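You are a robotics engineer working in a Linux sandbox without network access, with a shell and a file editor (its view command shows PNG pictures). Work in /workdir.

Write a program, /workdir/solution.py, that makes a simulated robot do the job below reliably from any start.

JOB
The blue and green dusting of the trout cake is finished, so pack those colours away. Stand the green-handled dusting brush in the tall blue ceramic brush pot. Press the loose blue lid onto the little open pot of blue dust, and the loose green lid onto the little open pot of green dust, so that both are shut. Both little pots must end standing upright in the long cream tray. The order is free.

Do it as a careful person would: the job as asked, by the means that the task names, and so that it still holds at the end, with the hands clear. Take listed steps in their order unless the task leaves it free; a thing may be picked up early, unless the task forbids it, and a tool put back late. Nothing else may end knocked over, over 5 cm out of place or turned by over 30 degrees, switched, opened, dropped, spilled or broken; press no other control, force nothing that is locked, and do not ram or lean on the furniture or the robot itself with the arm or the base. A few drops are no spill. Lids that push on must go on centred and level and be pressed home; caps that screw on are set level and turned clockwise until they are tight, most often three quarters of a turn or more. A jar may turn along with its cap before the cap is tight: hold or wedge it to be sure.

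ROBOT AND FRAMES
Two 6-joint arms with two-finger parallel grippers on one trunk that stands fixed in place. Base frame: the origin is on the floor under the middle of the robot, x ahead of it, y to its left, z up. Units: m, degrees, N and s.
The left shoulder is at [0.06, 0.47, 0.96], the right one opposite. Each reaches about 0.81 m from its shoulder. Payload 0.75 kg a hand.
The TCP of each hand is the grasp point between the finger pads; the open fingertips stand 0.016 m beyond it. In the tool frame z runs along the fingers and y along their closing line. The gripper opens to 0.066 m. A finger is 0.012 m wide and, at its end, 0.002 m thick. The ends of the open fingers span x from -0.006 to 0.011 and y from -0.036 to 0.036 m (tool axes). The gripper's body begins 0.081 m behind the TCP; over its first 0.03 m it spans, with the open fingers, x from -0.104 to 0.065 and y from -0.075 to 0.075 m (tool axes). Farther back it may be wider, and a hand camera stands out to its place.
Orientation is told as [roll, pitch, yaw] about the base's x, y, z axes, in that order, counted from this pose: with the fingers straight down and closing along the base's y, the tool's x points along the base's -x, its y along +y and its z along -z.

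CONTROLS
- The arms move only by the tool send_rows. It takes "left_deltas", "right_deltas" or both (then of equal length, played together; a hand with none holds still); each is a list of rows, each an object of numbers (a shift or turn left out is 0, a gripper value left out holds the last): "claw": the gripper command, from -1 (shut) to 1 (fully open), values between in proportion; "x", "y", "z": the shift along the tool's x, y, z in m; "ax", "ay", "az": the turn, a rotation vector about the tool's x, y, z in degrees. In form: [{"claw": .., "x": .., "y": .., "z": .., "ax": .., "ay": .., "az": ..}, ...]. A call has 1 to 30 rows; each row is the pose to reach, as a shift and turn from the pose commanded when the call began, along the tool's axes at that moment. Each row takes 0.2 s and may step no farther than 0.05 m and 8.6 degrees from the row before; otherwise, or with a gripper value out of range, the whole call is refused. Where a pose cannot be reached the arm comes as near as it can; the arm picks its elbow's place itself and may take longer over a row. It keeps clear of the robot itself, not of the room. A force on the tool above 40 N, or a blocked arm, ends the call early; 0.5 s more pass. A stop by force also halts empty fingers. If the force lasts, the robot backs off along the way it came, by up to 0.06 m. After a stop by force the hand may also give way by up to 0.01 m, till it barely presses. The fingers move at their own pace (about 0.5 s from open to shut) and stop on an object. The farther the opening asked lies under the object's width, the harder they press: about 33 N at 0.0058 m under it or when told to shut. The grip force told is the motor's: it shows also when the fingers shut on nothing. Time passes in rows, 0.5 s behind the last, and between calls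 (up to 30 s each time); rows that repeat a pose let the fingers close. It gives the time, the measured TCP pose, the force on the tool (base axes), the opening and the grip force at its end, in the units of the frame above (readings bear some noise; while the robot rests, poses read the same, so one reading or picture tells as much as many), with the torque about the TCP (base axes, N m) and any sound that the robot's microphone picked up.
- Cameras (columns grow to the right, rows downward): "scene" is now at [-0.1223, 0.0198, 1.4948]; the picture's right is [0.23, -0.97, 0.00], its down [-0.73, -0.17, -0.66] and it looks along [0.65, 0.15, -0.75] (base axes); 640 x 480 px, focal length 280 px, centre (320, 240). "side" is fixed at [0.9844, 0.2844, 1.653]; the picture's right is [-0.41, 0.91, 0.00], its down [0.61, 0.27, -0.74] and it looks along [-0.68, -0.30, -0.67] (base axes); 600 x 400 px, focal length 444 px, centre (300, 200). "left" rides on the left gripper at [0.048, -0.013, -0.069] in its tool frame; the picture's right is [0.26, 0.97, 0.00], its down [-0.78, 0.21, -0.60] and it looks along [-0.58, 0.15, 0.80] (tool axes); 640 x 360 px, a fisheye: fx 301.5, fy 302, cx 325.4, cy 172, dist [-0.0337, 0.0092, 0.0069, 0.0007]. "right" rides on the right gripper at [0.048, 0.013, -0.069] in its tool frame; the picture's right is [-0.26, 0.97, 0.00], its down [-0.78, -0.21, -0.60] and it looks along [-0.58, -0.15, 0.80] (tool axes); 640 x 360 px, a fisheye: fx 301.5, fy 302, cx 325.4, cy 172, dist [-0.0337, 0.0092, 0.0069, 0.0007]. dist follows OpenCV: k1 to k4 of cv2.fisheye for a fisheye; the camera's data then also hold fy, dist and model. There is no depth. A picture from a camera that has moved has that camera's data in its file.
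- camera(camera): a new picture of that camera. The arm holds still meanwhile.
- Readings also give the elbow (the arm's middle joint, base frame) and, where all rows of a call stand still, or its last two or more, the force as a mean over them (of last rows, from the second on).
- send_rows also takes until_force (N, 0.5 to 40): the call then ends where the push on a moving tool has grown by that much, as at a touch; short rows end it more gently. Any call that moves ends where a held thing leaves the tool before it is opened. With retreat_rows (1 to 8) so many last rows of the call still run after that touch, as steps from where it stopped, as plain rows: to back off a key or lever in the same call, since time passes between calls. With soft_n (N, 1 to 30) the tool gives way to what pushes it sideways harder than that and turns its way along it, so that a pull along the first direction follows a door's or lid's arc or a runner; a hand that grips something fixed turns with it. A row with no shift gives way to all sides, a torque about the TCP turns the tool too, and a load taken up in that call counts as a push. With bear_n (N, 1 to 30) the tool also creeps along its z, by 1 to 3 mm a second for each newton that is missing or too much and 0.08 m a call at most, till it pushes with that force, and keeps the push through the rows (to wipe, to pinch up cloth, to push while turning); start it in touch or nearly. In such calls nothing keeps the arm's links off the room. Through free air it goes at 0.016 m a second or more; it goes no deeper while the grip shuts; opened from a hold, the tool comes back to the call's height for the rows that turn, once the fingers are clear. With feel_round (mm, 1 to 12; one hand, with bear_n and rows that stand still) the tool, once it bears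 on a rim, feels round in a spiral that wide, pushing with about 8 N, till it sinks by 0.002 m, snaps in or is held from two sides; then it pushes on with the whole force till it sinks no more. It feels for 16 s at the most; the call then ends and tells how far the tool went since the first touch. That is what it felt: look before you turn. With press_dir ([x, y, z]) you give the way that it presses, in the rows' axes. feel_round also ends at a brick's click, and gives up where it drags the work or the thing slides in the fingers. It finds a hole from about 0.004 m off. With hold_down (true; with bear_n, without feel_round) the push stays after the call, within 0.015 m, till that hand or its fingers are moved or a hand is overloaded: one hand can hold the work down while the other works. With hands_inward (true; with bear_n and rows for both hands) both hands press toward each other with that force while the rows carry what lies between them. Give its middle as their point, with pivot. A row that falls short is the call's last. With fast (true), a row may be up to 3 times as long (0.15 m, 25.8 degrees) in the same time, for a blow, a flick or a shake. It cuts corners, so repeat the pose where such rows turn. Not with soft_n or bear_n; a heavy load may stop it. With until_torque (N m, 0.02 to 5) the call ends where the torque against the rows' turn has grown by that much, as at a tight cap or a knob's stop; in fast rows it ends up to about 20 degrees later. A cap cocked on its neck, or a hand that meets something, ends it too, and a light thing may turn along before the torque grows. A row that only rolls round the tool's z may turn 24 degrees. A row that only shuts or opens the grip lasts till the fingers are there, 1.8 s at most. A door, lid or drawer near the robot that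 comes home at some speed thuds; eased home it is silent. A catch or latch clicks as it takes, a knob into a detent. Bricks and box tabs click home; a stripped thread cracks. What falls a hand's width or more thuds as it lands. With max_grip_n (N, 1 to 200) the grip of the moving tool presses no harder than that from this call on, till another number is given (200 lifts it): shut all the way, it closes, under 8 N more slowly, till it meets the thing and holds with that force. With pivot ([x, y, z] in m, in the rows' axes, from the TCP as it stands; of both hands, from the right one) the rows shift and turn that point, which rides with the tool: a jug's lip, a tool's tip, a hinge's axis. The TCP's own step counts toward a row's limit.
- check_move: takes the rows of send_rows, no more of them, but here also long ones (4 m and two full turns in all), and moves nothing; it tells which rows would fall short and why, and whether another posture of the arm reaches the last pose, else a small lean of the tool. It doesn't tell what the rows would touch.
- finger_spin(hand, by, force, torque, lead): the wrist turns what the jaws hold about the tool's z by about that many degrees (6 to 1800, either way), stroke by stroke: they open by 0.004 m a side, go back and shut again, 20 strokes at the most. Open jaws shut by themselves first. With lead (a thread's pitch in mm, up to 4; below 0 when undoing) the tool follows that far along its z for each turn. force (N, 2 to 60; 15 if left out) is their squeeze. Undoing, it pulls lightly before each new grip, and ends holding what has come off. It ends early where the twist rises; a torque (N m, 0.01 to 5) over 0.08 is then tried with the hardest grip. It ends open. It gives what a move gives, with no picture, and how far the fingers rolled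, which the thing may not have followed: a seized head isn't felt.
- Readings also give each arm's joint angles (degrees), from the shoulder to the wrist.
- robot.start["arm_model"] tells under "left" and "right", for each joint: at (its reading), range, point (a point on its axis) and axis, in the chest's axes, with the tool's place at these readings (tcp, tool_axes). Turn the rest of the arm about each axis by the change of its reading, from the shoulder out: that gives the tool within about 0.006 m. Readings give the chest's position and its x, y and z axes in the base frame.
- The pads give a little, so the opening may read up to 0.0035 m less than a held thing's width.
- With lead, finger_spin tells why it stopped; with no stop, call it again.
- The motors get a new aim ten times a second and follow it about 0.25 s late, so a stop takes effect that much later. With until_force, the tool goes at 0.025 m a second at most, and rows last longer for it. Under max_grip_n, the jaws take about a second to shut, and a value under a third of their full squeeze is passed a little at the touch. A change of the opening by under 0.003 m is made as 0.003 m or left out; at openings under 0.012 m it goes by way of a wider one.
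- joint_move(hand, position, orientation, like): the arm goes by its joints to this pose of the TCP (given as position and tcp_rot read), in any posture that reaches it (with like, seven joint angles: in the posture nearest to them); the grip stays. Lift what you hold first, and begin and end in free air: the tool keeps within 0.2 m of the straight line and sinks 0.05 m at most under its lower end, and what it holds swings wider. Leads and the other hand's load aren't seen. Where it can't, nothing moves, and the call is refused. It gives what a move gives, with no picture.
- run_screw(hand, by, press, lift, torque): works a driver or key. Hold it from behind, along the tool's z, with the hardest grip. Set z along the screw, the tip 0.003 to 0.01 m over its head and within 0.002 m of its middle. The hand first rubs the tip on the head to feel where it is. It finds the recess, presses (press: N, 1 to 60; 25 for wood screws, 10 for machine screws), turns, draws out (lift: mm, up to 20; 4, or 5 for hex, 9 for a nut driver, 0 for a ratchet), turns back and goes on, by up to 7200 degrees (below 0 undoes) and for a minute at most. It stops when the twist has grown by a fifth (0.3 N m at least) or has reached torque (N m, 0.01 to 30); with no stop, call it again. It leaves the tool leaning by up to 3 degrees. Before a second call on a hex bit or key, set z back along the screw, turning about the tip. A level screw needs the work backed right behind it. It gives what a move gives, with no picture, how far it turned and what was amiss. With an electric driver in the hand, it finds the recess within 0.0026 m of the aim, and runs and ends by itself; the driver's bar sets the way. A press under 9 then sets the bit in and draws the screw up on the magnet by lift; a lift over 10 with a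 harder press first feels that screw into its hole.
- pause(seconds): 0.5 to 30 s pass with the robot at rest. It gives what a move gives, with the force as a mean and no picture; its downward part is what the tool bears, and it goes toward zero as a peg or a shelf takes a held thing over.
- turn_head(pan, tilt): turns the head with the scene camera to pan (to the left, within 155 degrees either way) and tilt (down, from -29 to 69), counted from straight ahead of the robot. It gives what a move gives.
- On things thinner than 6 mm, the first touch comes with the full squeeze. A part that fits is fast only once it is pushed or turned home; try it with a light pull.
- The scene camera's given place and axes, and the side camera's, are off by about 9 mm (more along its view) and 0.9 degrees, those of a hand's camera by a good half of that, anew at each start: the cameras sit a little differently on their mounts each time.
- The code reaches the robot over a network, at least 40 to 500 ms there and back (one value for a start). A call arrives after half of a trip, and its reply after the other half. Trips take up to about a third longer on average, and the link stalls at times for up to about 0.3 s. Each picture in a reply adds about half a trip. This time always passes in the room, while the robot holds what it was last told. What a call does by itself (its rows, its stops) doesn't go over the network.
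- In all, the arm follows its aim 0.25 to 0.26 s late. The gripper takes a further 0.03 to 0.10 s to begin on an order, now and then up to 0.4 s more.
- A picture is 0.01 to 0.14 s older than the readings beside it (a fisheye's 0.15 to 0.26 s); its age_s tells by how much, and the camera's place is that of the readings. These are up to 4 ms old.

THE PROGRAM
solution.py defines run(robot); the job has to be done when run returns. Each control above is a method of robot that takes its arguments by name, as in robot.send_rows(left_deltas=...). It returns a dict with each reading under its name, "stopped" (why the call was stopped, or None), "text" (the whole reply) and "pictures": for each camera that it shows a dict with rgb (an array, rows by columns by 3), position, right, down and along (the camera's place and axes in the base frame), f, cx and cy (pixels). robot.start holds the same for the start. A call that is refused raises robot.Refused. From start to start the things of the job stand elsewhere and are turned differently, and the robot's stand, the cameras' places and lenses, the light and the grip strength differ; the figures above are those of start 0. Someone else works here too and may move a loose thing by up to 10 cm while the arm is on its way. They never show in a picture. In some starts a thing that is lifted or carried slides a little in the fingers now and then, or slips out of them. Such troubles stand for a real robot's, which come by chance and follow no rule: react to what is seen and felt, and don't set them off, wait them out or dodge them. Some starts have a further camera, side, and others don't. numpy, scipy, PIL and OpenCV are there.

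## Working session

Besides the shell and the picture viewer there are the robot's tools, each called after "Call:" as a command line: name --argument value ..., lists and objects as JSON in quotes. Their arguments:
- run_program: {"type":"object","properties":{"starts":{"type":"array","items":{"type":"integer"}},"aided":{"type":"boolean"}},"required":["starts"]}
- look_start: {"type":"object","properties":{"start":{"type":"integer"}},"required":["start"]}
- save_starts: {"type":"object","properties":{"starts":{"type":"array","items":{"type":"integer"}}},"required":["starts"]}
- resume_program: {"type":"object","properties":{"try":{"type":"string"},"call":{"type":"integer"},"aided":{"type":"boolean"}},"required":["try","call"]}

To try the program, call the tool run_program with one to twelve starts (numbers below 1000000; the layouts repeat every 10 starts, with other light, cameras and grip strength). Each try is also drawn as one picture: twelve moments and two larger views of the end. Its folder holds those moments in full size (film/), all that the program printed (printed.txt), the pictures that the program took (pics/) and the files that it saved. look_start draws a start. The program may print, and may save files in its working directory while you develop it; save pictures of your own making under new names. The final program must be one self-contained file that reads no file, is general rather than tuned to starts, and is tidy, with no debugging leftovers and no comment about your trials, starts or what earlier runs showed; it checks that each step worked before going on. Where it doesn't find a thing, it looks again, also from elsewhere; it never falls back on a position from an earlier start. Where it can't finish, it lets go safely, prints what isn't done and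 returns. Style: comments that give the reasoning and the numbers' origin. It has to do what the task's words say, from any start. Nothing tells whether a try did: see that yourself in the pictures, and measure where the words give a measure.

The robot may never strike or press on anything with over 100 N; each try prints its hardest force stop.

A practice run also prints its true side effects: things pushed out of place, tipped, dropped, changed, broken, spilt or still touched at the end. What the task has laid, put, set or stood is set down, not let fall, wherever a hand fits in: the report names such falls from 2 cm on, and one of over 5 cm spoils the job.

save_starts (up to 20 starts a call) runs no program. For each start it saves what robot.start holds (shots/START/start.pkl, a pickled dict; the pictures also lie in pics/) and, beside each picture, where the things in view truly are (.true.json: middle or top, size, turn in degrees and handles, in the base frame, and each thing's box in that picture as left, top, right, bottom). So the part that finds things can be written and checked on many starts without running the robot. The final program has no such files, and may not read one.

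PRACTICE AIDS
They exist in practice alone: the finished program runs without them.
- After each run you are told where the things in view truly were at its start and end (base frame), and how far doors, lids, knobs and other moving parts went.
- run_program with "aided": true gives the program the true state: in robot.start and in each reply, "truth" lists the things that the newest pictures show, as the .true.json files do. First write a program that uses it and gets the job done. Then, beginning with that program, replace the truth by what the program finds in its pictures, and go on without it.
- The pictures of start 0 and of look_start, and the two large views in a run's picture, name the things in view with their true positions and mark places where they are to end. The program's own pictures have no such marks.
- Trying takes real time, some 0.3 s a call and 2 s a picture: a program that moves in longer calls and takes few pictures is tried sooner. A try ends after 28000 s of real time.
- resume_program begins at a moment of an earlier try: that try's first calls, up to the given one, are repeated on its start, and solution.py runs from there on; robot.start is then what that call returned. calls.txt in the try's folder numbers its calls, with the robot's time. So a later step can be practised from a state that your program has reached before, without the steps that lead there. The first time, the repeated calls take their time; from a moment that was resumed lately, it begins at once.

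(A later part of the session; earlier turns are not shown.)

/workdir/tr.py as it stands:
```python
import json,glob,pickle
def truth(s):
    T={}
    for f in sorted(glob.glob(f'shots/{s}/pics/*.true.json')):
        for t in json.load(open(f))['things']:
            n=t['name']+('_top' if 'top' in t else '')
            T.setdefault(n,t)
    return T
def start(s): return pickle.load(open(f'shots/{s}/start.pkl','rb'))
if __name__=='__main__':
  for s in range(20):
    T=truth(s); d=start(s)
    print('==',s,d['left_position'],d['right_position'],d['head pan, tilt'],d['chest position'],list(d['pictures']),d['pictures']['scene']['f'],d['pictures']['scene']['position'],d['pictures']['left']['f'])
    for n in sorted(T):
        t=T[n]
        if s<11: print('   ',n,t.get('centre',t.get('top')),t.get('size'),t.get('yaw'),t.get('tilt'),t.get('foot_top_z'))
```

View /workdir/pics/m0.png

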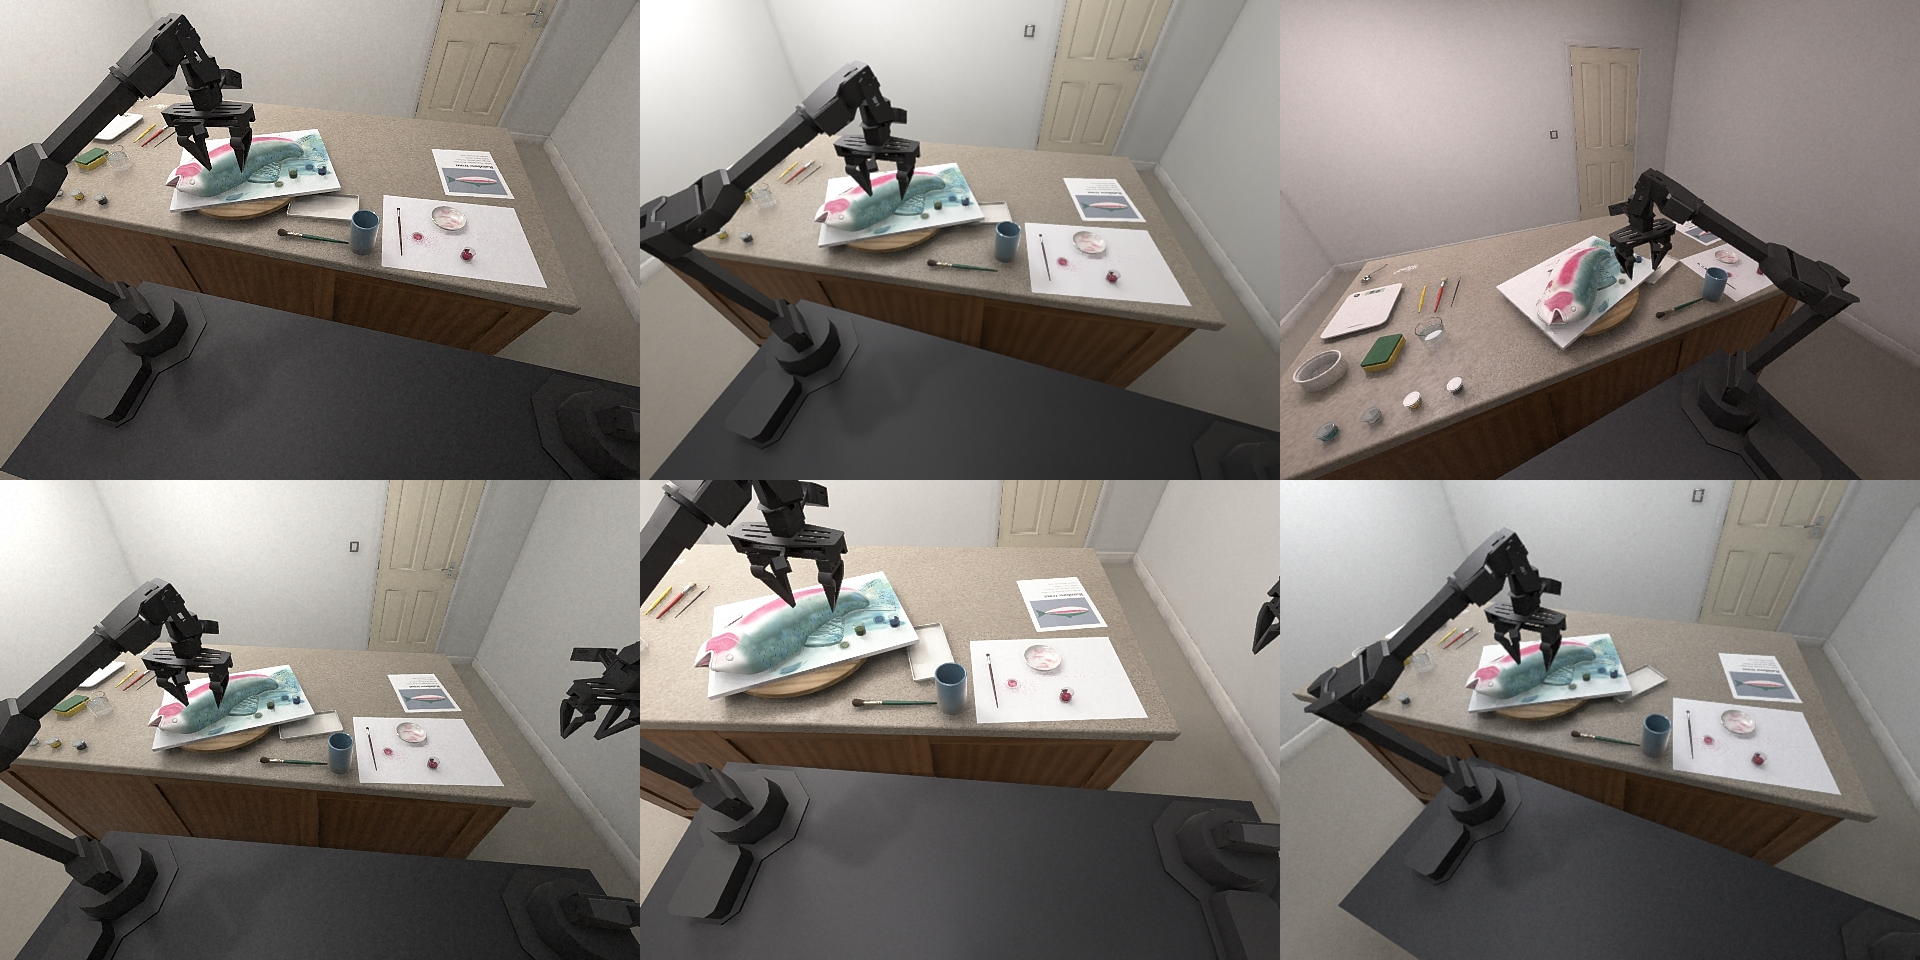

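View /workdir/pics/m1.png

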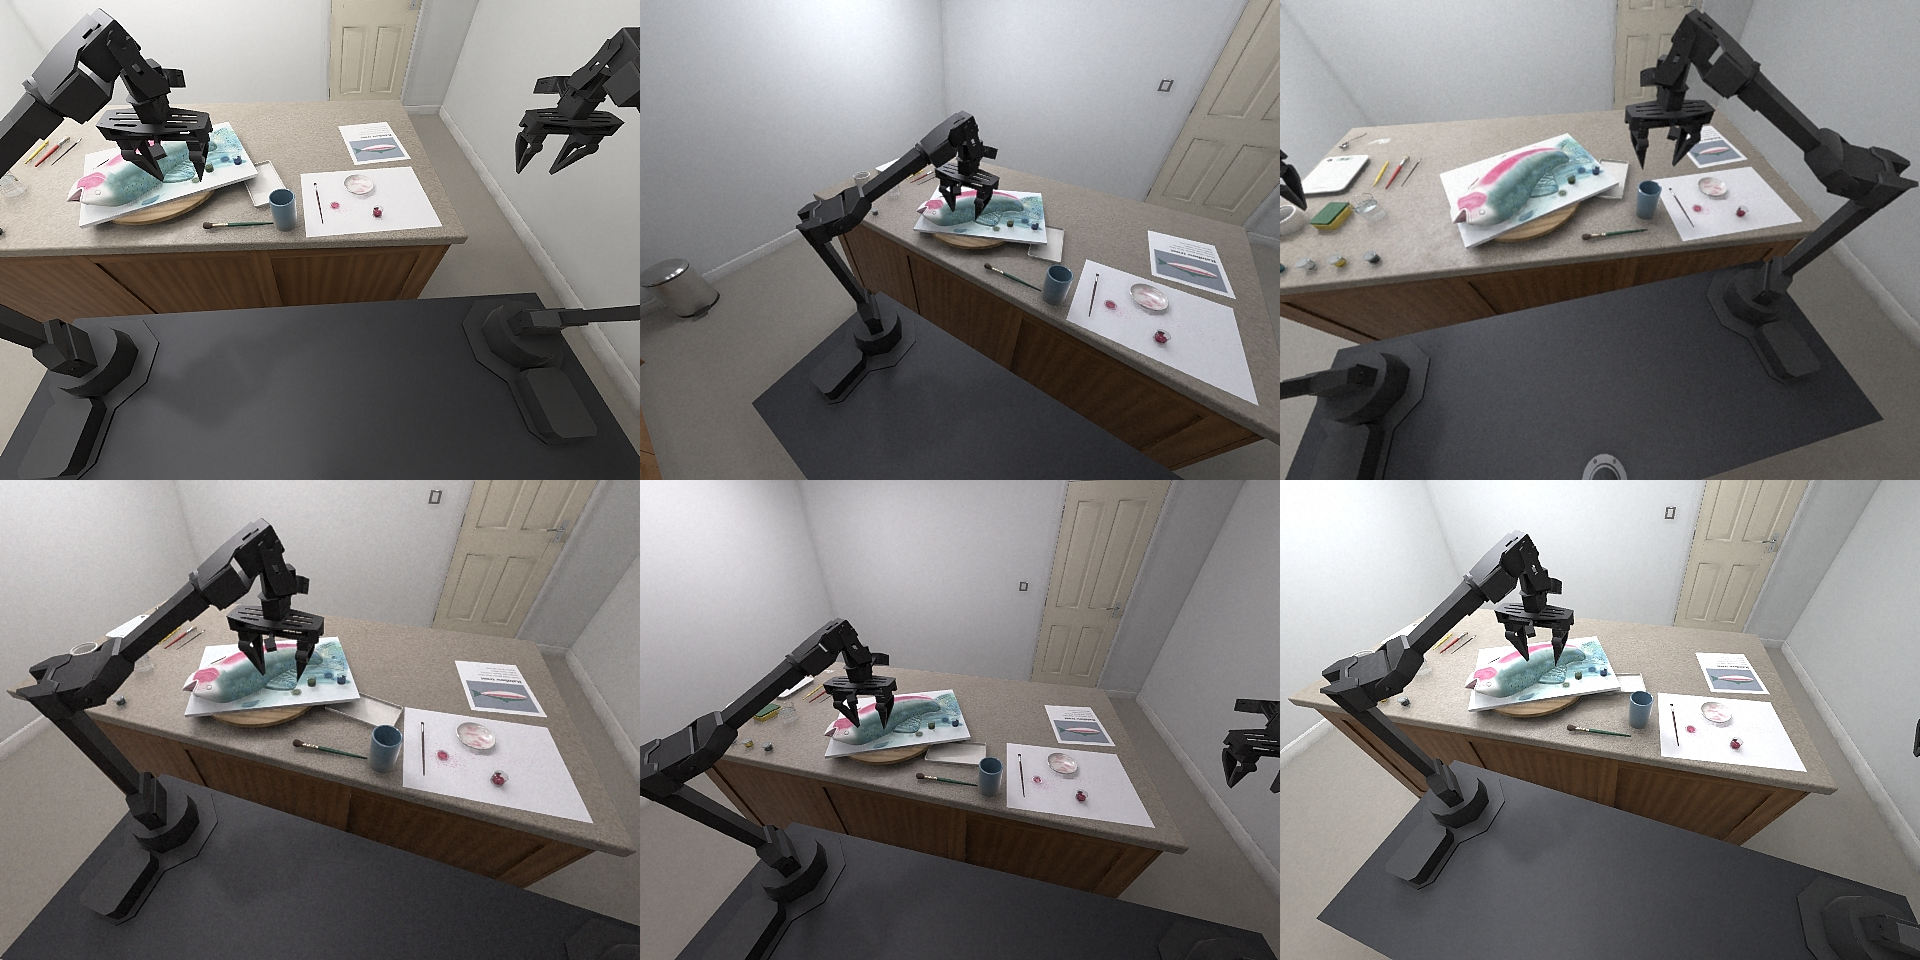

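```bash
cd /workdir; python3 -c "
from PIL import Image
im=Image.new('RGB',(1800,1600))
for i in range(12):
    im.paste(Image.open(f'shots/{i}/pics/000_side.png'),((i%3)*600,(i//3)*400))
im.save(f'pics/m0.png')
im=Image.open('shots/0/pics/000_left.png').resize((1920,1080),Image.LANCZOS); im.save('pics/m1.png')
"; python3 - <<'E'
from tr import *
for s in range(20):
    d=start(s); p=d['pictures']['side']; print(s,p['position'],p['along'],p['f'],p['rgb'].shape, d['pictures']['left']['f'],d['pictures']['left']['cx'],d['pictures']['left']['dist'])
    T=truth(s); print('    ',T['brush pot']['centre'],T['pot tray_top']['top'],T['pot tray_top']['yaw'],T['blue dust pot']['centre'])
E
```

```text
0 [0.9844 0.2844 1.653 ] [-0.6764 -0.3034 -0.6712] 444.2 (400, 600, 3) 301.5 325.4 [-0.0337  0.0092  0.0069  0.0007]
     [0.38, 0.027, 0.952] [0.512, 0.162, 0.902] -84.0 [0.619, 0.192, 0.962]
1 [ 0.6027 -0.6335  1.7525] [-0.2516  0.6154 -0.747 ] 511.4 (400, 600, 3) 301.5 325.4 [-0.0337  0.0092  0.0069  0.0007]
     [0.45, 0.065, 0.951] [0.616, 0.185, 0.901] 111.0 [0.602, 0.23, 0.961]
2 [ 0.2911 -0.7956  2.0022] [ 0.1495  0.4819 -0.8634] 333.6 (400, 600, 3) 301.5 325.4 [-0.0337  0.0092  0.0069  0.0007]
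     [0.316, -0.694, 0.953] [0.549, -0.624, 0.903] 110.0 [0.566, -0.547, 0.962]
3 [ 0.9409 -0.4618  1.6735] [-0.6343  0.4211 -0.6483] 499.9 (400, 600, 3) 301.5 325.4 [-0.0337  0.0092  0.0069  0.0007]
     [0.392, -0.004, 0.951] [0.563, 0.104, 0.901] -74.0 [0.633, 0.158, 0.961]
4 [0.9985 0.2433 1.69  ] [-0.6861 -0.2594 -0.6797] 449.7 (400, 600, 3) 301.5 325.4 [-0.0337  0.0092  0.0069  0.0007]
     [0.336, 0.073, 0.962] [0.515, 0.155, 0.913] -161.0 [0.564, 0.252, 0.972]
5 [1.1334 0.1613 1.6243] [-0.761  -0.1512 -0.6309] 416.1 (400, 600, 3) 301.5 325.4 [-0.0337  0.0092  0.0069  0.0007]
     [0.348, 0.078, 0.96] [0.609, 0.208, 0.911] -34.0 [0.564, 0.272, 0.97]
6 [ 1.5065 -0.2965  1.7066] [-0.843   0.1961 -0.501 ] 549.5 (400, 600, 3) 301.5 325.4 [-0.0337  0.0092  0.0069  0.0007]
     [0.41, 0.067, 0.953] [0.595, 0.146, 0.904] -159.0 [0.651, 0.227, 0.963]
7 [1.202  0.1487 1.5841] [-0.7903 -0.1427 -0.5958] 429.8 (400, 600, 3) 301.5 325.4 [-0.0337  0.0092  0.0069  0.0007]
     [0.418, 0.079, 0.957] [0.663, 0.177, 0.908] 12.0 [0.662, 0.235, 0.967]
8 [ 0.8147 -0.4722  1.7816] [-0.4305  0.4291 -0.794 ] 375.0 (400, 600, 3) 301.5 325.4 [-0.0337  0.0092  0.0069  0.0007]
     [0.391, -0.277, 0.959] [0.582, -0.206, 0.909] 157.0 [0.567, -0.151, 0.969]
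9 [0.8595 0.2876 1.7433] [-0.5519 -0.3382 -0.7622] 422.4 (400, 600, 3) 301.5 325.4 [-0.0337  0.0092  0.0069  0.0007]
     [0.347, 0.019, 0.962] [0.53, 0.104, 0.912] 79.0 [0.581, 0.191, 0.971]
10 [ 0.7496 -0.4851  1.8171] [-0.3827  0.5727 -0.7249] 549.5 (400, 600, 3) 301.5 325.4 [-0.0337  0.0092  0.0069  0.0007]
     [0.38, 0.027, 0.955] [0.512, 0.162, 0.905] -84.0 [0.619, 0.192, 0.964]
11 [ 0.5164 -0.6205  1.8008] [-0.1151  0.7249 -0.6792] 549.5 (400, 600, 3) 301.5 325.4 [-0.0337  0.0092  0.0069  0.0007]
     [0.45, 0.065, 0.962] [0.616, 0.185, 0.912] 111.0 [0.602, 0.23, 0.972]
12 [ 1.0749 -0.5517  1.917 ] [-0.5677  0.2208 -0.7931] 449.2 (400, 600, 3) 301.5 325.4 [-0.0337  0.0092  0.0069  0.0007]
     [0.316, -0.694, 0.951] [0.549, -0.624, 0.902] 110.0 [0.566, -0.547, 0.961]
13 [0.5789 0.6349 1.5445] [-0.2324 -0.7538 -0.6146] 441.0 (400, 600, 3) 301.5 325.4 [-0.0337  0.0092  0.0069  0.0007]
     [0.392, -0.004, 0.95] [0.563, 0.104, 0.9] -74.0 [0.633, 0.158, 0.959]
14 [0.8966 0.1658 1.7983] [-0.5733 -0.1914 -0.7967] 444.9 (400, 600, 3) 301.5 325.4 [-0.0337  0.0092  0.0069  0.0007]
     [0.336, 0.073, 0.944] [0.515, 0.155, 0.894] -161.0 [0.564, 0.252, 0.954]
15 [ 1.1884 -0.1299  1.5156] [-0.8356  0.0635 -0.5456] 434.0 (400, 600, 3) 301.5 325.4 [-0.0337  0.0092  0.0069  0.0007]
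     [0.36, -0.021, 0.943] [0.62, 0.108, 0.894] -34.0 [0.576, 0.172, 0.953]
16 [0.7982 0.512  1.6974] [-0.4685 -0.4756 -0.7445] 411.7 (400, 600, 3) 301.5 325.4 [-0.0337  0.0092  0.0069  0.0007]
     [0.41, 0.067, 0.955] [0.595, 0.146, 0.906] -159.0 [0.651, 0.227, 0.965]
17 [1.0608 0.362  1.6309] [-0.6569 -0.3685 -0.6578] 421.0 (400, 600, 3) 301.5 325.4 [-0.0337  0.0092  0.0069  0.0007]
     [0.418, 0.079, 0.951] [0.663, 0.177, 0.902] 12.0 [0.662, 0.235, 0.961]
18 [0.8314 0.4045 1.8893] [-0.4261 -0.5372 -0.7279] 549.5 (400, 600, 3) 301.5 325.4 [-0.0337  0.0092  0.0069  0.0007]
     [0.391, -0.277, 0.951] [0.582, -0.206, 0.901] 157.0 [0.567, -0.151, 0.96]
19 [1.3434 0.0364 1.8466] [-0.7855 -0.0754 -0.6142] 549.5 (400, 600, 3) 301.5 325.4 [-0.0337  0.0092  0.0069  0.0007]
     [0.347, 0.019, 0.959] [0.53, 0.104, 0.909] 79.0 [0.581, 0.191, 0.969]
```

View /workdir/pics/m0.png

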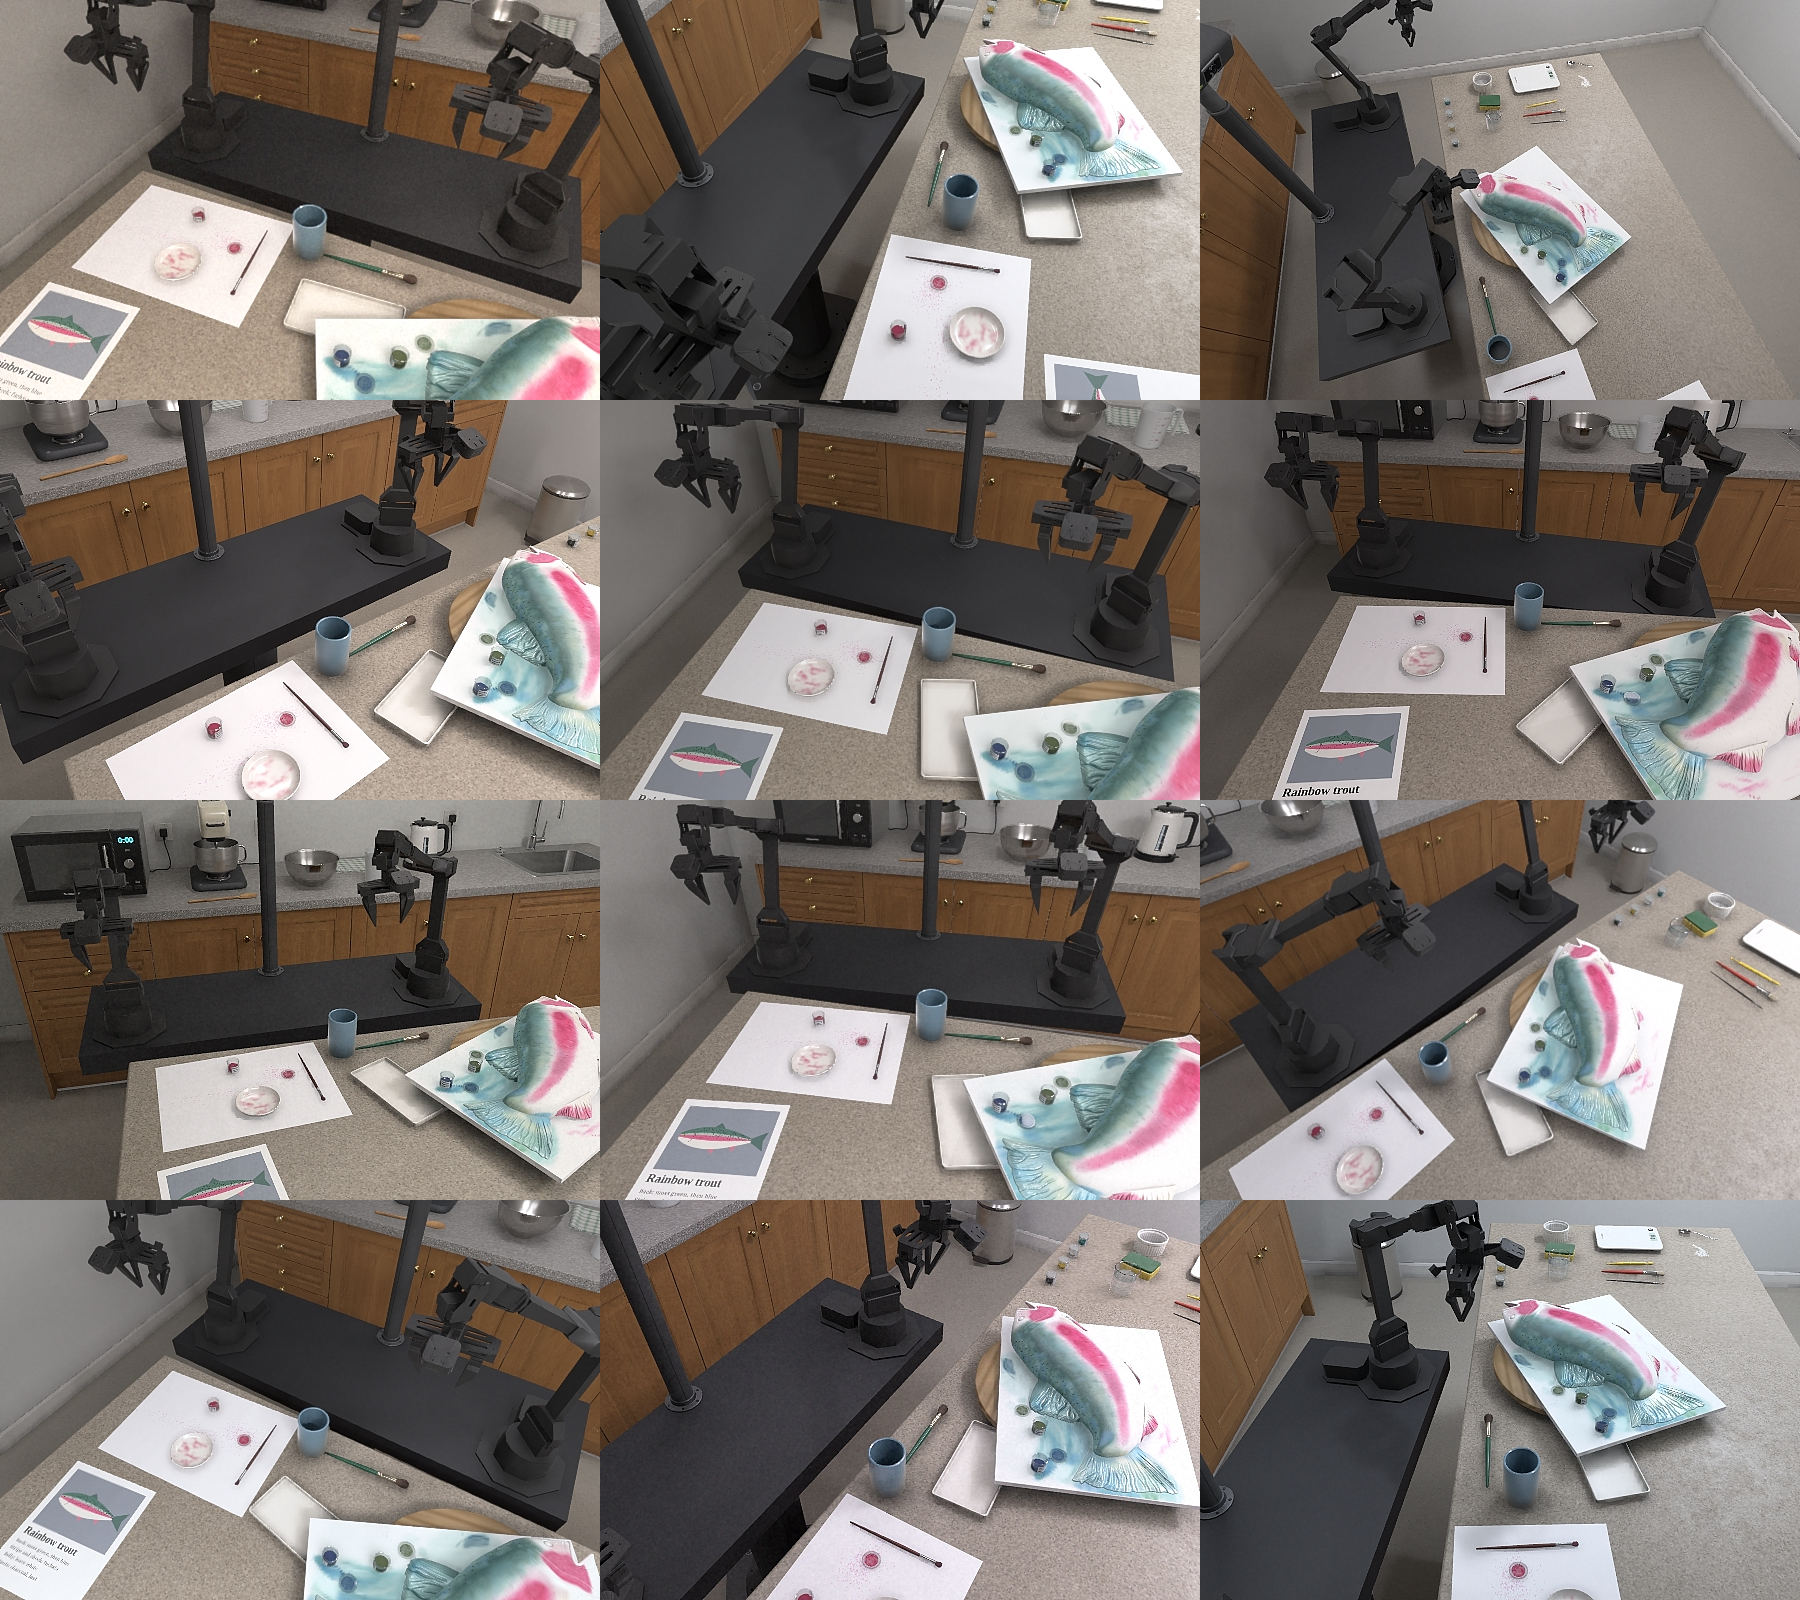

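View /workdir/pics/m1.png

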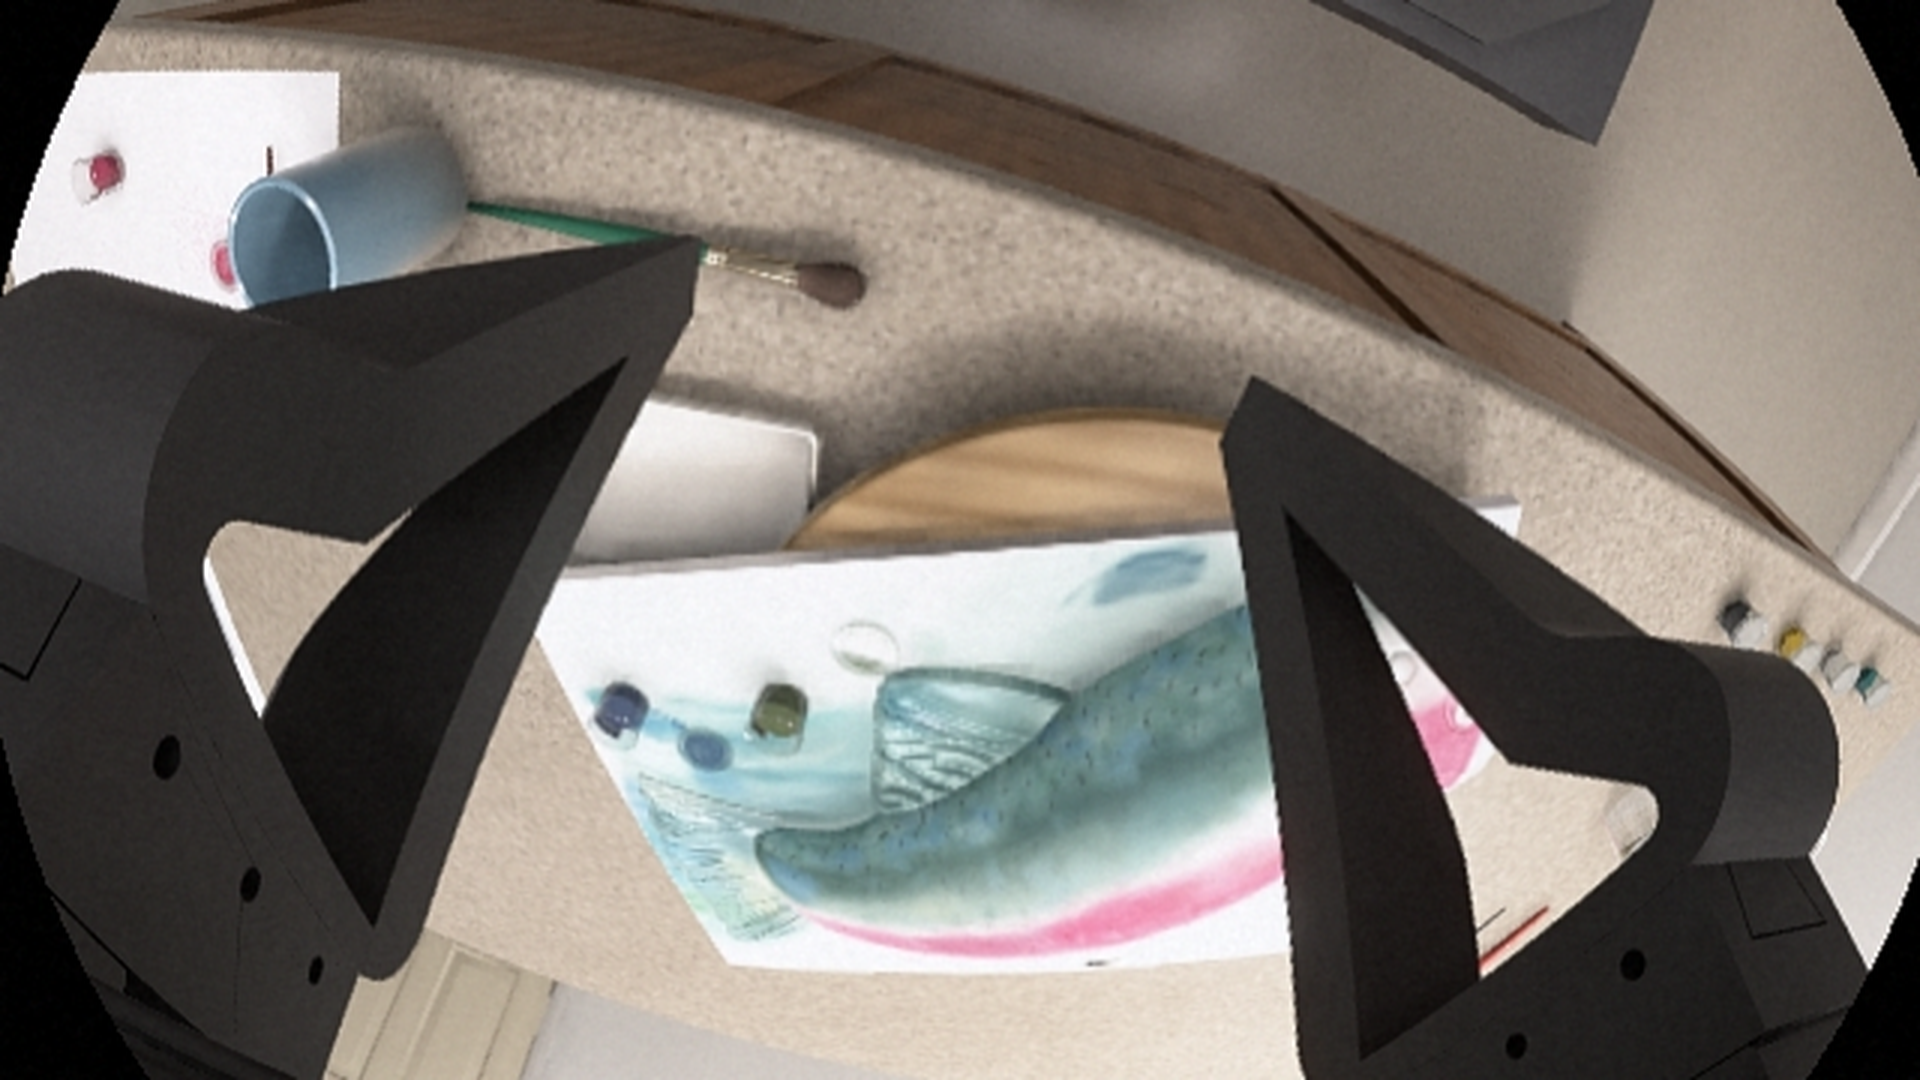

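```bash
cd /workdir; cat > lib0.py <<'E'
import numpy as np, pickle, cv2
from scipy.spatial.transform import Rotation as Rot
R0=np.diag([-1.,1,-1])
def rot_of(rpy): return Rot.from_euler('xyz',rpy,degrees=True).as_matrix()@R0
def rpy_of(R): return Rot.from_matrix(R@R0).as_euler('xyz',degrees=True)
def lean(yaw,tilt): return rot_of([0,-tilt,yaw])
LOG=[]
class Arm:
    def __init__(s,robot,side):
        s.r=robot; s.side=side; s.take(robot.start); s.cp=s.p.copy(); s.cR=s.R.copy()
        s.sh=np.array([.06,.47 if side=='left' else -.47,.96])
    def take(s,o):
        s.o=o; s.p=np.array(o[s.side+'_position']); s.R=rot_of(o[s.side+'_tcp_rot']); s.f=np.array(o[s.side+'_force']); s.w=o[s.side+'_gripper_width']; return o
    def row(s,p,R,claw=None):
        d=s.cR.T@(p-s.cp); a=Rot.from_matrix(s.cR.T@R).as_rotvec(degrees=True)
        r=dict(zip(['x','y','z','ax','ay','az'],map(float,[*d,*a])))
        if claw is not None: r['claw']=claw
        return r
    def send(s,rows,**k): return s.take(s.r.send_rows(**{s.side+'_deltas':rows},**k))
    def go(s,p,R=None,step=.03,claw=None,hold=0,**k):
        p=np.array(p,float); R=s.cR if R is None else R
        rv=Rot.from_matrix(s.cR.T@R).as_rotvec()
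        n=int(max(1,np.ceil(np.linalg.norm(p-s.cp)/step),np.ceil(np.degrees(np.linalg.norm(rv))/7)))
        n=min(n,30-hold)
        rows=[s.row(s.cp+(p-s.cp)*i/n,s.cR@Rot.from_rotvec(rv*i/n).as_matrix(),claw) for i in list(range(1,n+1))+[n]*hold]
        o=s.send(rows,**k); s.cp=p; s.cR=R; return o
    def jm(s,p,R):
        o=s.take(s.r.joint_move(hand=s.side,position=[float(v) for v in p],orientation=[float(v) for v in rpy_of(R)])); s.cp=np.array(p,float); s.cR=R; return o
    def claw(s,c,**k): return s.send([{'claw':c}],**k)
    def say(s,t=''):
        print(t,'t',s.o['time'],'p',s.p,'err mm',np.round((s.p-s.cp)*1e3,1),'deg',np.round(Rot.from_matrix(s.R@s.cR.T).as_rotvec(degrees=True),1),'F',s.f,'w',s.w,s.o[s.side+'_finger_force'],s.o['stopped'],extra(s.o))
    def pic(s,tag,cam=None):
        cam=cam or s.side
        o=s.r.camera(camera=cam); LOG.append(dict(tag=tag,cam=cam,pic=o['pictures'][cam],p=s.p,R=s.R,q=s.o[s.side+'_joint angles'],w=s.w,truth=o.get('truth'))); return o
    def yaw(s,p): return np.degrees(np.arctan2(p[1]-s.sh[1],p[0]-s.sh[0]))
def extra(o): return [l for l in o['text'].split('\n') if not l.startswith(('time:','left_','right_','chest','head'))]
def things(o):
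    T={}
    for t in o['truth'] if isinstance(o['truth'],list) else o['truth']['things']: T[t['name']+('_top' if 'top' in t else '')]=t
    return T
def dump(): pickle.dump(LOG,open('log.pkl','wb'))
E
cat > e1.py <<'E'
def run(robot):
    T=things(robot.start); a=Arm(robot,'left')
    g=np.array(T['green dust pot']['centre']); b=np.array(T['blue dust pot']['centre']); gl=np.array(T['green pot lid']['centre']); bl=np.array(T['blue pot lid']['centre'])
    o=a.claw(-1); print(o['text'],list(o),list(o.get('pictures',{}))); o=a.pic('shut'); print(o['text'],list(o))
    a.claw(0); a.say('half'); a.pic('half'); a.claw(1)
    y=a.yaw(g)
    o=a.jm([.48,.26,1.1],lean(y,-10)); a.say('jm'); a.pic('over')
    a.go(g+[0,0,.1],lean(y,25)); a.say(); a.pic('g100')
    a.go(gl+[0,0,.07],lean(y,25)); a.say(); a.pic('gl70')
    a.go(gl+[0,0,.035],lean(y,25)); a.say(); a.pic('gl35'); a.pic('gl35','side')
    for d in ([1,0,0],[1,0,0],[1,0,0],[1,0,0],[2,0,0],[-1,0,0],[-1,0,0],[-1,0,0],[-1,0,0],[-2,0,0],[0,1,0],[0,1,0],[0,2,0],[0,2,0],[0,2,0],[0,-2,0],[0,-2,0],[0,-2,0],[0,-2,0],[0,0,2],[0,0,2],[0,0,2],[0,0,2],[0,0,2],[0,0,2],[0,0,2],[0,0,-2],[0,0,-2],[0,0,-2],[0,0,-2],[0,0,-2],[0,0,-2]):
        a.go(a.cp+np.array(d)*1e-3); a.say(str(d))
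    a.go(gl+[0,0,.09]); y=a.yaw(b)
    a.go(b+[0,0,.08],lean(y,30)); a.say(); a.pic('b80')
    a.go(b+[0,0,.045],lean(y,30)); a.say(); a.pic('b45'); a.pic('b45','side')
    a.go(b+[0,0,.08],lean(y,30)); a.go(bl+[0,0,.08],lean(y,30)); a.say(); a.pic('bl80')
    a.go(bl+[0,0,.12]); a.go([.45,.2,1.12],lean(y,0)); a.say(); a.pic('tray')
    a.go([.35,.16,1.08],lean(y,0)); a.say(); a.pic('brush')
    dump()
E
cat lib0.py e1.py > solution.py
```

```text
(no output)
```

Call:
run_program --starts '[0]' --aided true

```text
start 0: the program crashed; ended at 4 s after 6 calls; force stops 0; side effects: none; picture: runs/002_start0/film.png
truly, at the start (base frame, m): dusting brush middle [0.377, 0.164, 0.906], turned 2.0 degrees; brush pot middle [0.38, 0.027, 0.952], turned 89.0 degrees; blue dust pot middle [0.619, 0.192, 0.962], turned 56.0 degrees; pot tray top [0.512, 0.162, 0.902], turned -84.0 degrees; green dust pot middle [0.582, 0.278, 0.962], turned 30.0 degrees; pink dust pot middle [0.401, -0.248, 0.914], turned 109.0 degrees; green pot lid middle [0.531, 0.311, 0.95], turned 89.0 degrees; pot tray middle [0.512, 0.162, 0.906], turned -84.0 degrees; work sheet middle [0.481, -0.224, 0.9], its own corners [[0.638, -0.415, 0.9], [0.614, -0.015, 0.9], [0.324, -0.033, 0.899], [0.348, -0.432, 0.9]], 100% lying open; trout cake middle [0.618, 0.427, 0.987], turned 114.0 degrees; wooden turntable middle [0.583, 0.45, 0.926], turned to -0.0 degrees (shut 0.0, open 360.0); mixing dish middle [0.536, -0.209, 0.907], turned 89.0 degrees; blue pot lid middle [0.641, 0.24, 0.95], turned 89.0 degrees; cake board middle [0.63, 0.429, 0.941], turned 114.0 degrees
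truly, at the end (base frame, m): dusting brush middle [0.377, 0.164, 0.906], turned 2.0 degrees; brush pot middle [0.38, 0.027, 0.952], turned 89.0 degrees; blue dust pot middle [0.619, 0.192, 0.962], turned 56.0 degrees; pot tray top [0.512, 0.162, 0.902], turned -84.0 degrees; green dust pot middle [0.582, 0.278, 0.962], turned 30.0 degrees; pink dust pot middle [0.401, -0.248, 0.914], turned 109.0 degrees; green pot lid middle [0.531, 0.311, 0.95], turned 89.0 degrees; pot tray middle [0.512, 0.162, 0.906], turned -84.0 degrees; work sheet middle [0.481, -0.224, 0.9], its own corners [[0.638, -0.415, 0.9], [0.614, -0.015, 0.9], [0.324, -0.033, 0.899], [0.348, -0.432, 0.9]], 100% lying open; trout cake middle [0.618, 0.427, 0.987], turned 114.0 degrees; wooden turntable middle [0.583, 0.45, 0.926], turned to -0.0 degrees (shut 0.0, open 360.0); mixing dish middle [0.536, -0.209, 0.907], turned 89.0 degrees; blue pot lid middle [0.641, 0.24, 0.95], turned 89.0 degrees; cake board middle [0.63, 0.429, 0.941], turned 114.0 degrees
truly, parts that move: wooden turntable turns from 0 (shut) to 360 (open) degrees: -0 at the start, -0 to -0 on the way, -0 at the end
time: 1.2
left_position: [0.2841, 0.3074, 1.1917]
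left_tcp_rot: [0.2, 0.4, -0.1]
left_force: [-3.0, 1.7, -5.1]
left_mean force: [-2.11, 1.94, -4.03]
left_moment: [-0.22, -0.14, -0.03]
left_gripper_width: 0.0
left_finger_force: 25.3
left_joint angles: [35.9, -10.1, 0.0, 75.3, 0.1, 115.3, 35.8]
left_elbow: [0.0649, 0.4661, 1.2659]
right_position: [0.3003, -0.4697, 1.1578]
right_tcp_rot: [0.1, 0.4, -0.2]
right_force: [-0.7, 1.7, -2.0]
right_mean force: [-0.84, 0.97, -1.8]
right_moment: [-0.12, -0.24, -0.04]
right_gripper_width: 0.0661
right_finger_force: 0.0
right_joint angles: [-0.1, -19.3, 0.0, 90.9, 0.1, 108.9, 0.1]
right_elbow: [0.0171, -0.4699, 1.263]
left joints allow a turn about the tool's z of: [210.0, -140.0]
chest position: [-0.0002, -0.0, 0.96]
chest axes: [[1.0, 0.0, 0.0], [0.0, 1.0, 0.0], [0.0, 0.0, 1.0]]
head pan, tilt: [13.2, 48.4] ['stopped', 'text', 'time', 'left_position', 'left_tcp_rot', 'left_force', 'left_mean force', 'left_moment', 'left_gripper_width', 'left_finger_force', 'left_joint angles', 'left_elbow', 'right_position', 'right_tcp_rot', 'right_force', 'right_mean force', 'right_moment', 'right_gripper_width', 'right_finger_force', 'right_joint angles', 'right_elbow', "left joints allow a turn about the tool's z of", 'chest position', 'chest axes', 'head pan, tilt', 'truth', 'pictures'] []
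taken ['stopped', 'text', 'taken', 'truth', 'pictures']
half t 2.3 p [0.2841 0.3074 1.1917] err mm [0. 0. 0.] deg [0. 0. 0.] F [-2.3  2.2 -4.4] w 0.0329 0.1 None ["left joints allow a turn about the tool's z of: [210.0, -140.0]"]
Traceback (most recent call last):
  File "solution.py", line 48, in run
    o=a.jm([.48,.26,1.1],lean(y,-10)); a.say('jm'); a.pic('over')
  File "solution.py", line 28, in jm
    o=s.take(s.r.joint_move(hand=s.side,position=[float(v) for v in p],orientation=[float(v) for v in rpy_of(R)])); s.cp=np.array(p,float); s.cR=R; return o
             ~~~~~~~~~~~~~~^^^^^^^^^^^^^^^^^^^^^^^^^^^^^^^^^^^^^^^^^^^^^^^^^^^^^^^^^^^^^^^^^^^^^^^^^^^^^^^^^^^^^^
Refused: it found no way there; nothing moved
```

```bash
cd /workdir; sed -i 's/o=a.jm(\[.48,.26,1.1\],lean(y,-10))/o=a.jm([.48,.28,1.1],lean(y,0))/; s/a.go(\[.45,.2,1.12\],lean(y,0))/a.go([.43,.2,1.11],lean(y,0))/' e1.py; cat lib0.py e1.py > solution.py
```

```text
(no output)
```

Call:
run_program --starts '[0]' --aided true

```text
start 0: the program ran to its end; ended at 45 s after 60 calls; force stops 0; side effects: none; picture: runs/003_start0/film.png
truly, at the start (base frame, m): dusting brush middle [0.377, 0.164, 0.906], turned 2.0 degrees; brush pot middle [0.38, 0.027, 0.952], turned 89.0 degrees; blue dust pot middle [0.619, 0.192, 0.962], turned 56.0 degrees; pot tray top [0.512, 0.162, 0.902], turned -84.0 degrees; green dust pot middle [0.582, 0.278, 0.962], turned 30.0 degrees; pink dust pot middle [0.401, -0.248, 0.914], turned 109.0 degrees; green pot lid middle [0.531, 0.311, 0.95], turned 89.0 degrees; pot tray middle [0.512, 0.162, 0.906], turned -84.0 degrees; work sheet middle [0.481, -0.224, 0.9], its own corners [[0.638, -0.415, 0.9], [0.614, -0.015, 0.9], [0.324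, -0.033, 0.899], [0.348, -0.432, 0.9]], 100% lying open; trout cake middle [0.618, 0.427, 0.987], turned 114.0 degrees; wooden turntable middle [0.583, 0.45, 0.926], turned to -0.0 degrees (shut 0.0, open 360.0); mixing dish middle [0.536, -0.209, 0.907], turned 89.0 degrees; blue pot lid middle [0.641, 0.24, 0.95], turned 89.0 degrees; cake board middle [0.63, 0.429, 0.941], turned 114.0 degrees
truly, at the end (base frame, m): dusting brush middle [0.377, 0.164, 0.906], turned 2.0 degrees; brush pot middle [0.38, 0.027, 0.952], turned 89.0 degrees; blue dust pot middle [0.611, 0.191, 0.962], turned 55.0 degrees; pot tray top [0.512, 0.162, 0.902], turned -84.0 degrees; green dust pot middle [0.577, 0.278, 0.962], turned 29.0 degrees; pot tray middle [0.512, 0.162, 0.906], turned -84.0 degrees; green pot lid middle [0.527, 0.312, 0.95], turned 88.0 degrees; flat brush middle [0.463, -0.074, 0.903], turned -85.0 degrees; blue pot lid middle [0.635, 0.238, 0.95], turned 88.0 degrees; pink pot lid middle [0.447, -0.123, 0.902], turned 89.0 degrees; pink dust pot middle [0.401, -0.248, 0.914], turned 109.0 degrees; wooden turntable middle [0.583, 0.45, 0.926], turned to -1.7 degrees (shut 0.0, open 360.0); trout cake middle [0.617, 0.426, 0.987], turned 113.0 degrees; work sheet middle [0.481, -0.224, 0.9], its own corners [[0.638, -0.415, 0.9], [0.614, -0.015, 0.9], [0.324, -0.033, 0.899], [0.348, -0.432, 0.9]], 100% lying open; cake board middle [0.629, 0.427, 0.941], turned 113.0 degrees; mixing dish middle [0.536, -0.209, 0.907], turned 89.0 degrees
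truly, parts that move: wooden turntable turns from 0 (shut) to 360 (open) degrees: -0 at the start, -1.7 to 0.5 on the way, -1.7 at the end
 z of: [170.0, -170.0]"]
[0, 0, 2] t 29.0 p [0.529  0.3127 0.9822] err mm [ -2.    1.7 -14.8] deg [ 0.6  1.6 -0.1] F [-7.5  3.3 -6.4] w 0.0661 0.0 None ["left joints allow a turn about the tool's z of: [170.0, -170.0]"]
[0, 0, 2] t 29.8 p [0.5291 0.3126 0.9829] err mm [ -1.9   1.6 -16.1] deg [ 0.6  1.7 -0.1] F [-7.5  2.8 -6.2] w 0.0661 0.2 None ["left joints allow a turn about the tool's z of: [170.0, -170.0]"]
[0, 0, -2] t 30.6 p [0.5291 0.3126 0.9832] err mm [ -1.9   1.6 -13.8] deg [ 0.6  1.7 -0.1] F [-4.8  1.1 -3. ] w 0.0661 0.0 None ["left joints allow a turn about the tool's z of: [170.0, -170.0]"]
[0, 0, -2] t 31.4 p [0.5294 0.3125 0.9834] err mm [ -1.6   1.5 -11.6] deg [ 0.6  1.6 -0.1] F [ 1.6 -0.2  0.9] w 0.0661 0.1 None ["left joints allow a turn about the tool's z of: [170.0, -170.0]"]
[0, 0, -2] t 32.1 p [0.5305 0.312  0.9841] err mm [-0.5  1.  -8.9] deg [ 0.4  1.2 -0.1] F [ 5.9 -1.2  4.2] w 0.0661 0.1 None ["left joints allow a turn about the tool's z of: [170.0, -170.0]"]
[0, 0, -2] t 32.9 p [0.5302 0.3121 0.9822] err mm [-0.8  1.1 -8.8] deg [ 0.4  1.2 -0.1] F [ 8.2 -1.5  5.5] w 0.0661 0.1 None ["left joints allow a turn about the tool's z of: [170.0, -170.0]"]
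[0, 0, -2] t 33.7 p [0.5306 0.312  0.982 ] err mm [-0.4  1.  -7. ] deg [ 0.4  1.  -0.1] F [ 6.4 -2.7  4.5] w 0.0661 0.1 None ["left joints allow a turn about the tool's z of: [170.0, -170.0]"]
[0, 0, -2] t 34.5 p [0.5303 0.3122 0.98  ] err mm [-0.7  1.2 -7. ] deg [ 0.4  1.  -0.1] F [ 6.6 -1.3  5.4] w 0.0661 0.1 None ["left joints allow a turn about the tool's z of: [170.0, -170.0]"]
 t 37.1 p [0.6178 0.1929 1.0314] err mm [ -1.2   0.9 -10.6] deg [0.4 0.9 0. ] F [-24.   11.6  -8.8] w 0.0661 0.0 None ["left joints allow a turn about the tool's z of: [170.0, -170.0]"]
 t 38.2 p [0.6196 0.1923 0.9919] err mm [  0.6   0.3 -15.1] deg [0.7 1.4 0. ] F [13.3 -5.2  5.8] w 0.0661 0.0 None ["left joints allow a turn about the tool's z of: [170.0, -170.0]"]
 t 40.3 p [0.6398 0.2394 1.0226] err mm [-1.2 -0.6 -7.4] deg [0.5 0.8 0.3] F [ 7.3 -2.8  6.3] w 0.0661 0.0 None ["left joints allow a turn about the tool's z of: [170.0, -180.0]"]
 t 43.7 p [0.4365 0.1964 1.0898] err mm [  6.5  -3.6 -20.2] deg [1.2 1.6 0.1] F [ 20.3 -14.8   9.6] w 0.0661 0.0 None ["left joints allow a turn about the tool's z of: [180.0, -160.0]"]
 t 45.2 p [0.3529 0.1585 1.0638] err mm [  2.9  -1.5 -16.2] deg [1.7 1.6 0.1] F [ 14.  -14.8   7.2] w 0.0661 0.0 None ["left joints allow a turn about the tool's z of: [190.0, -150.0]"]
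```

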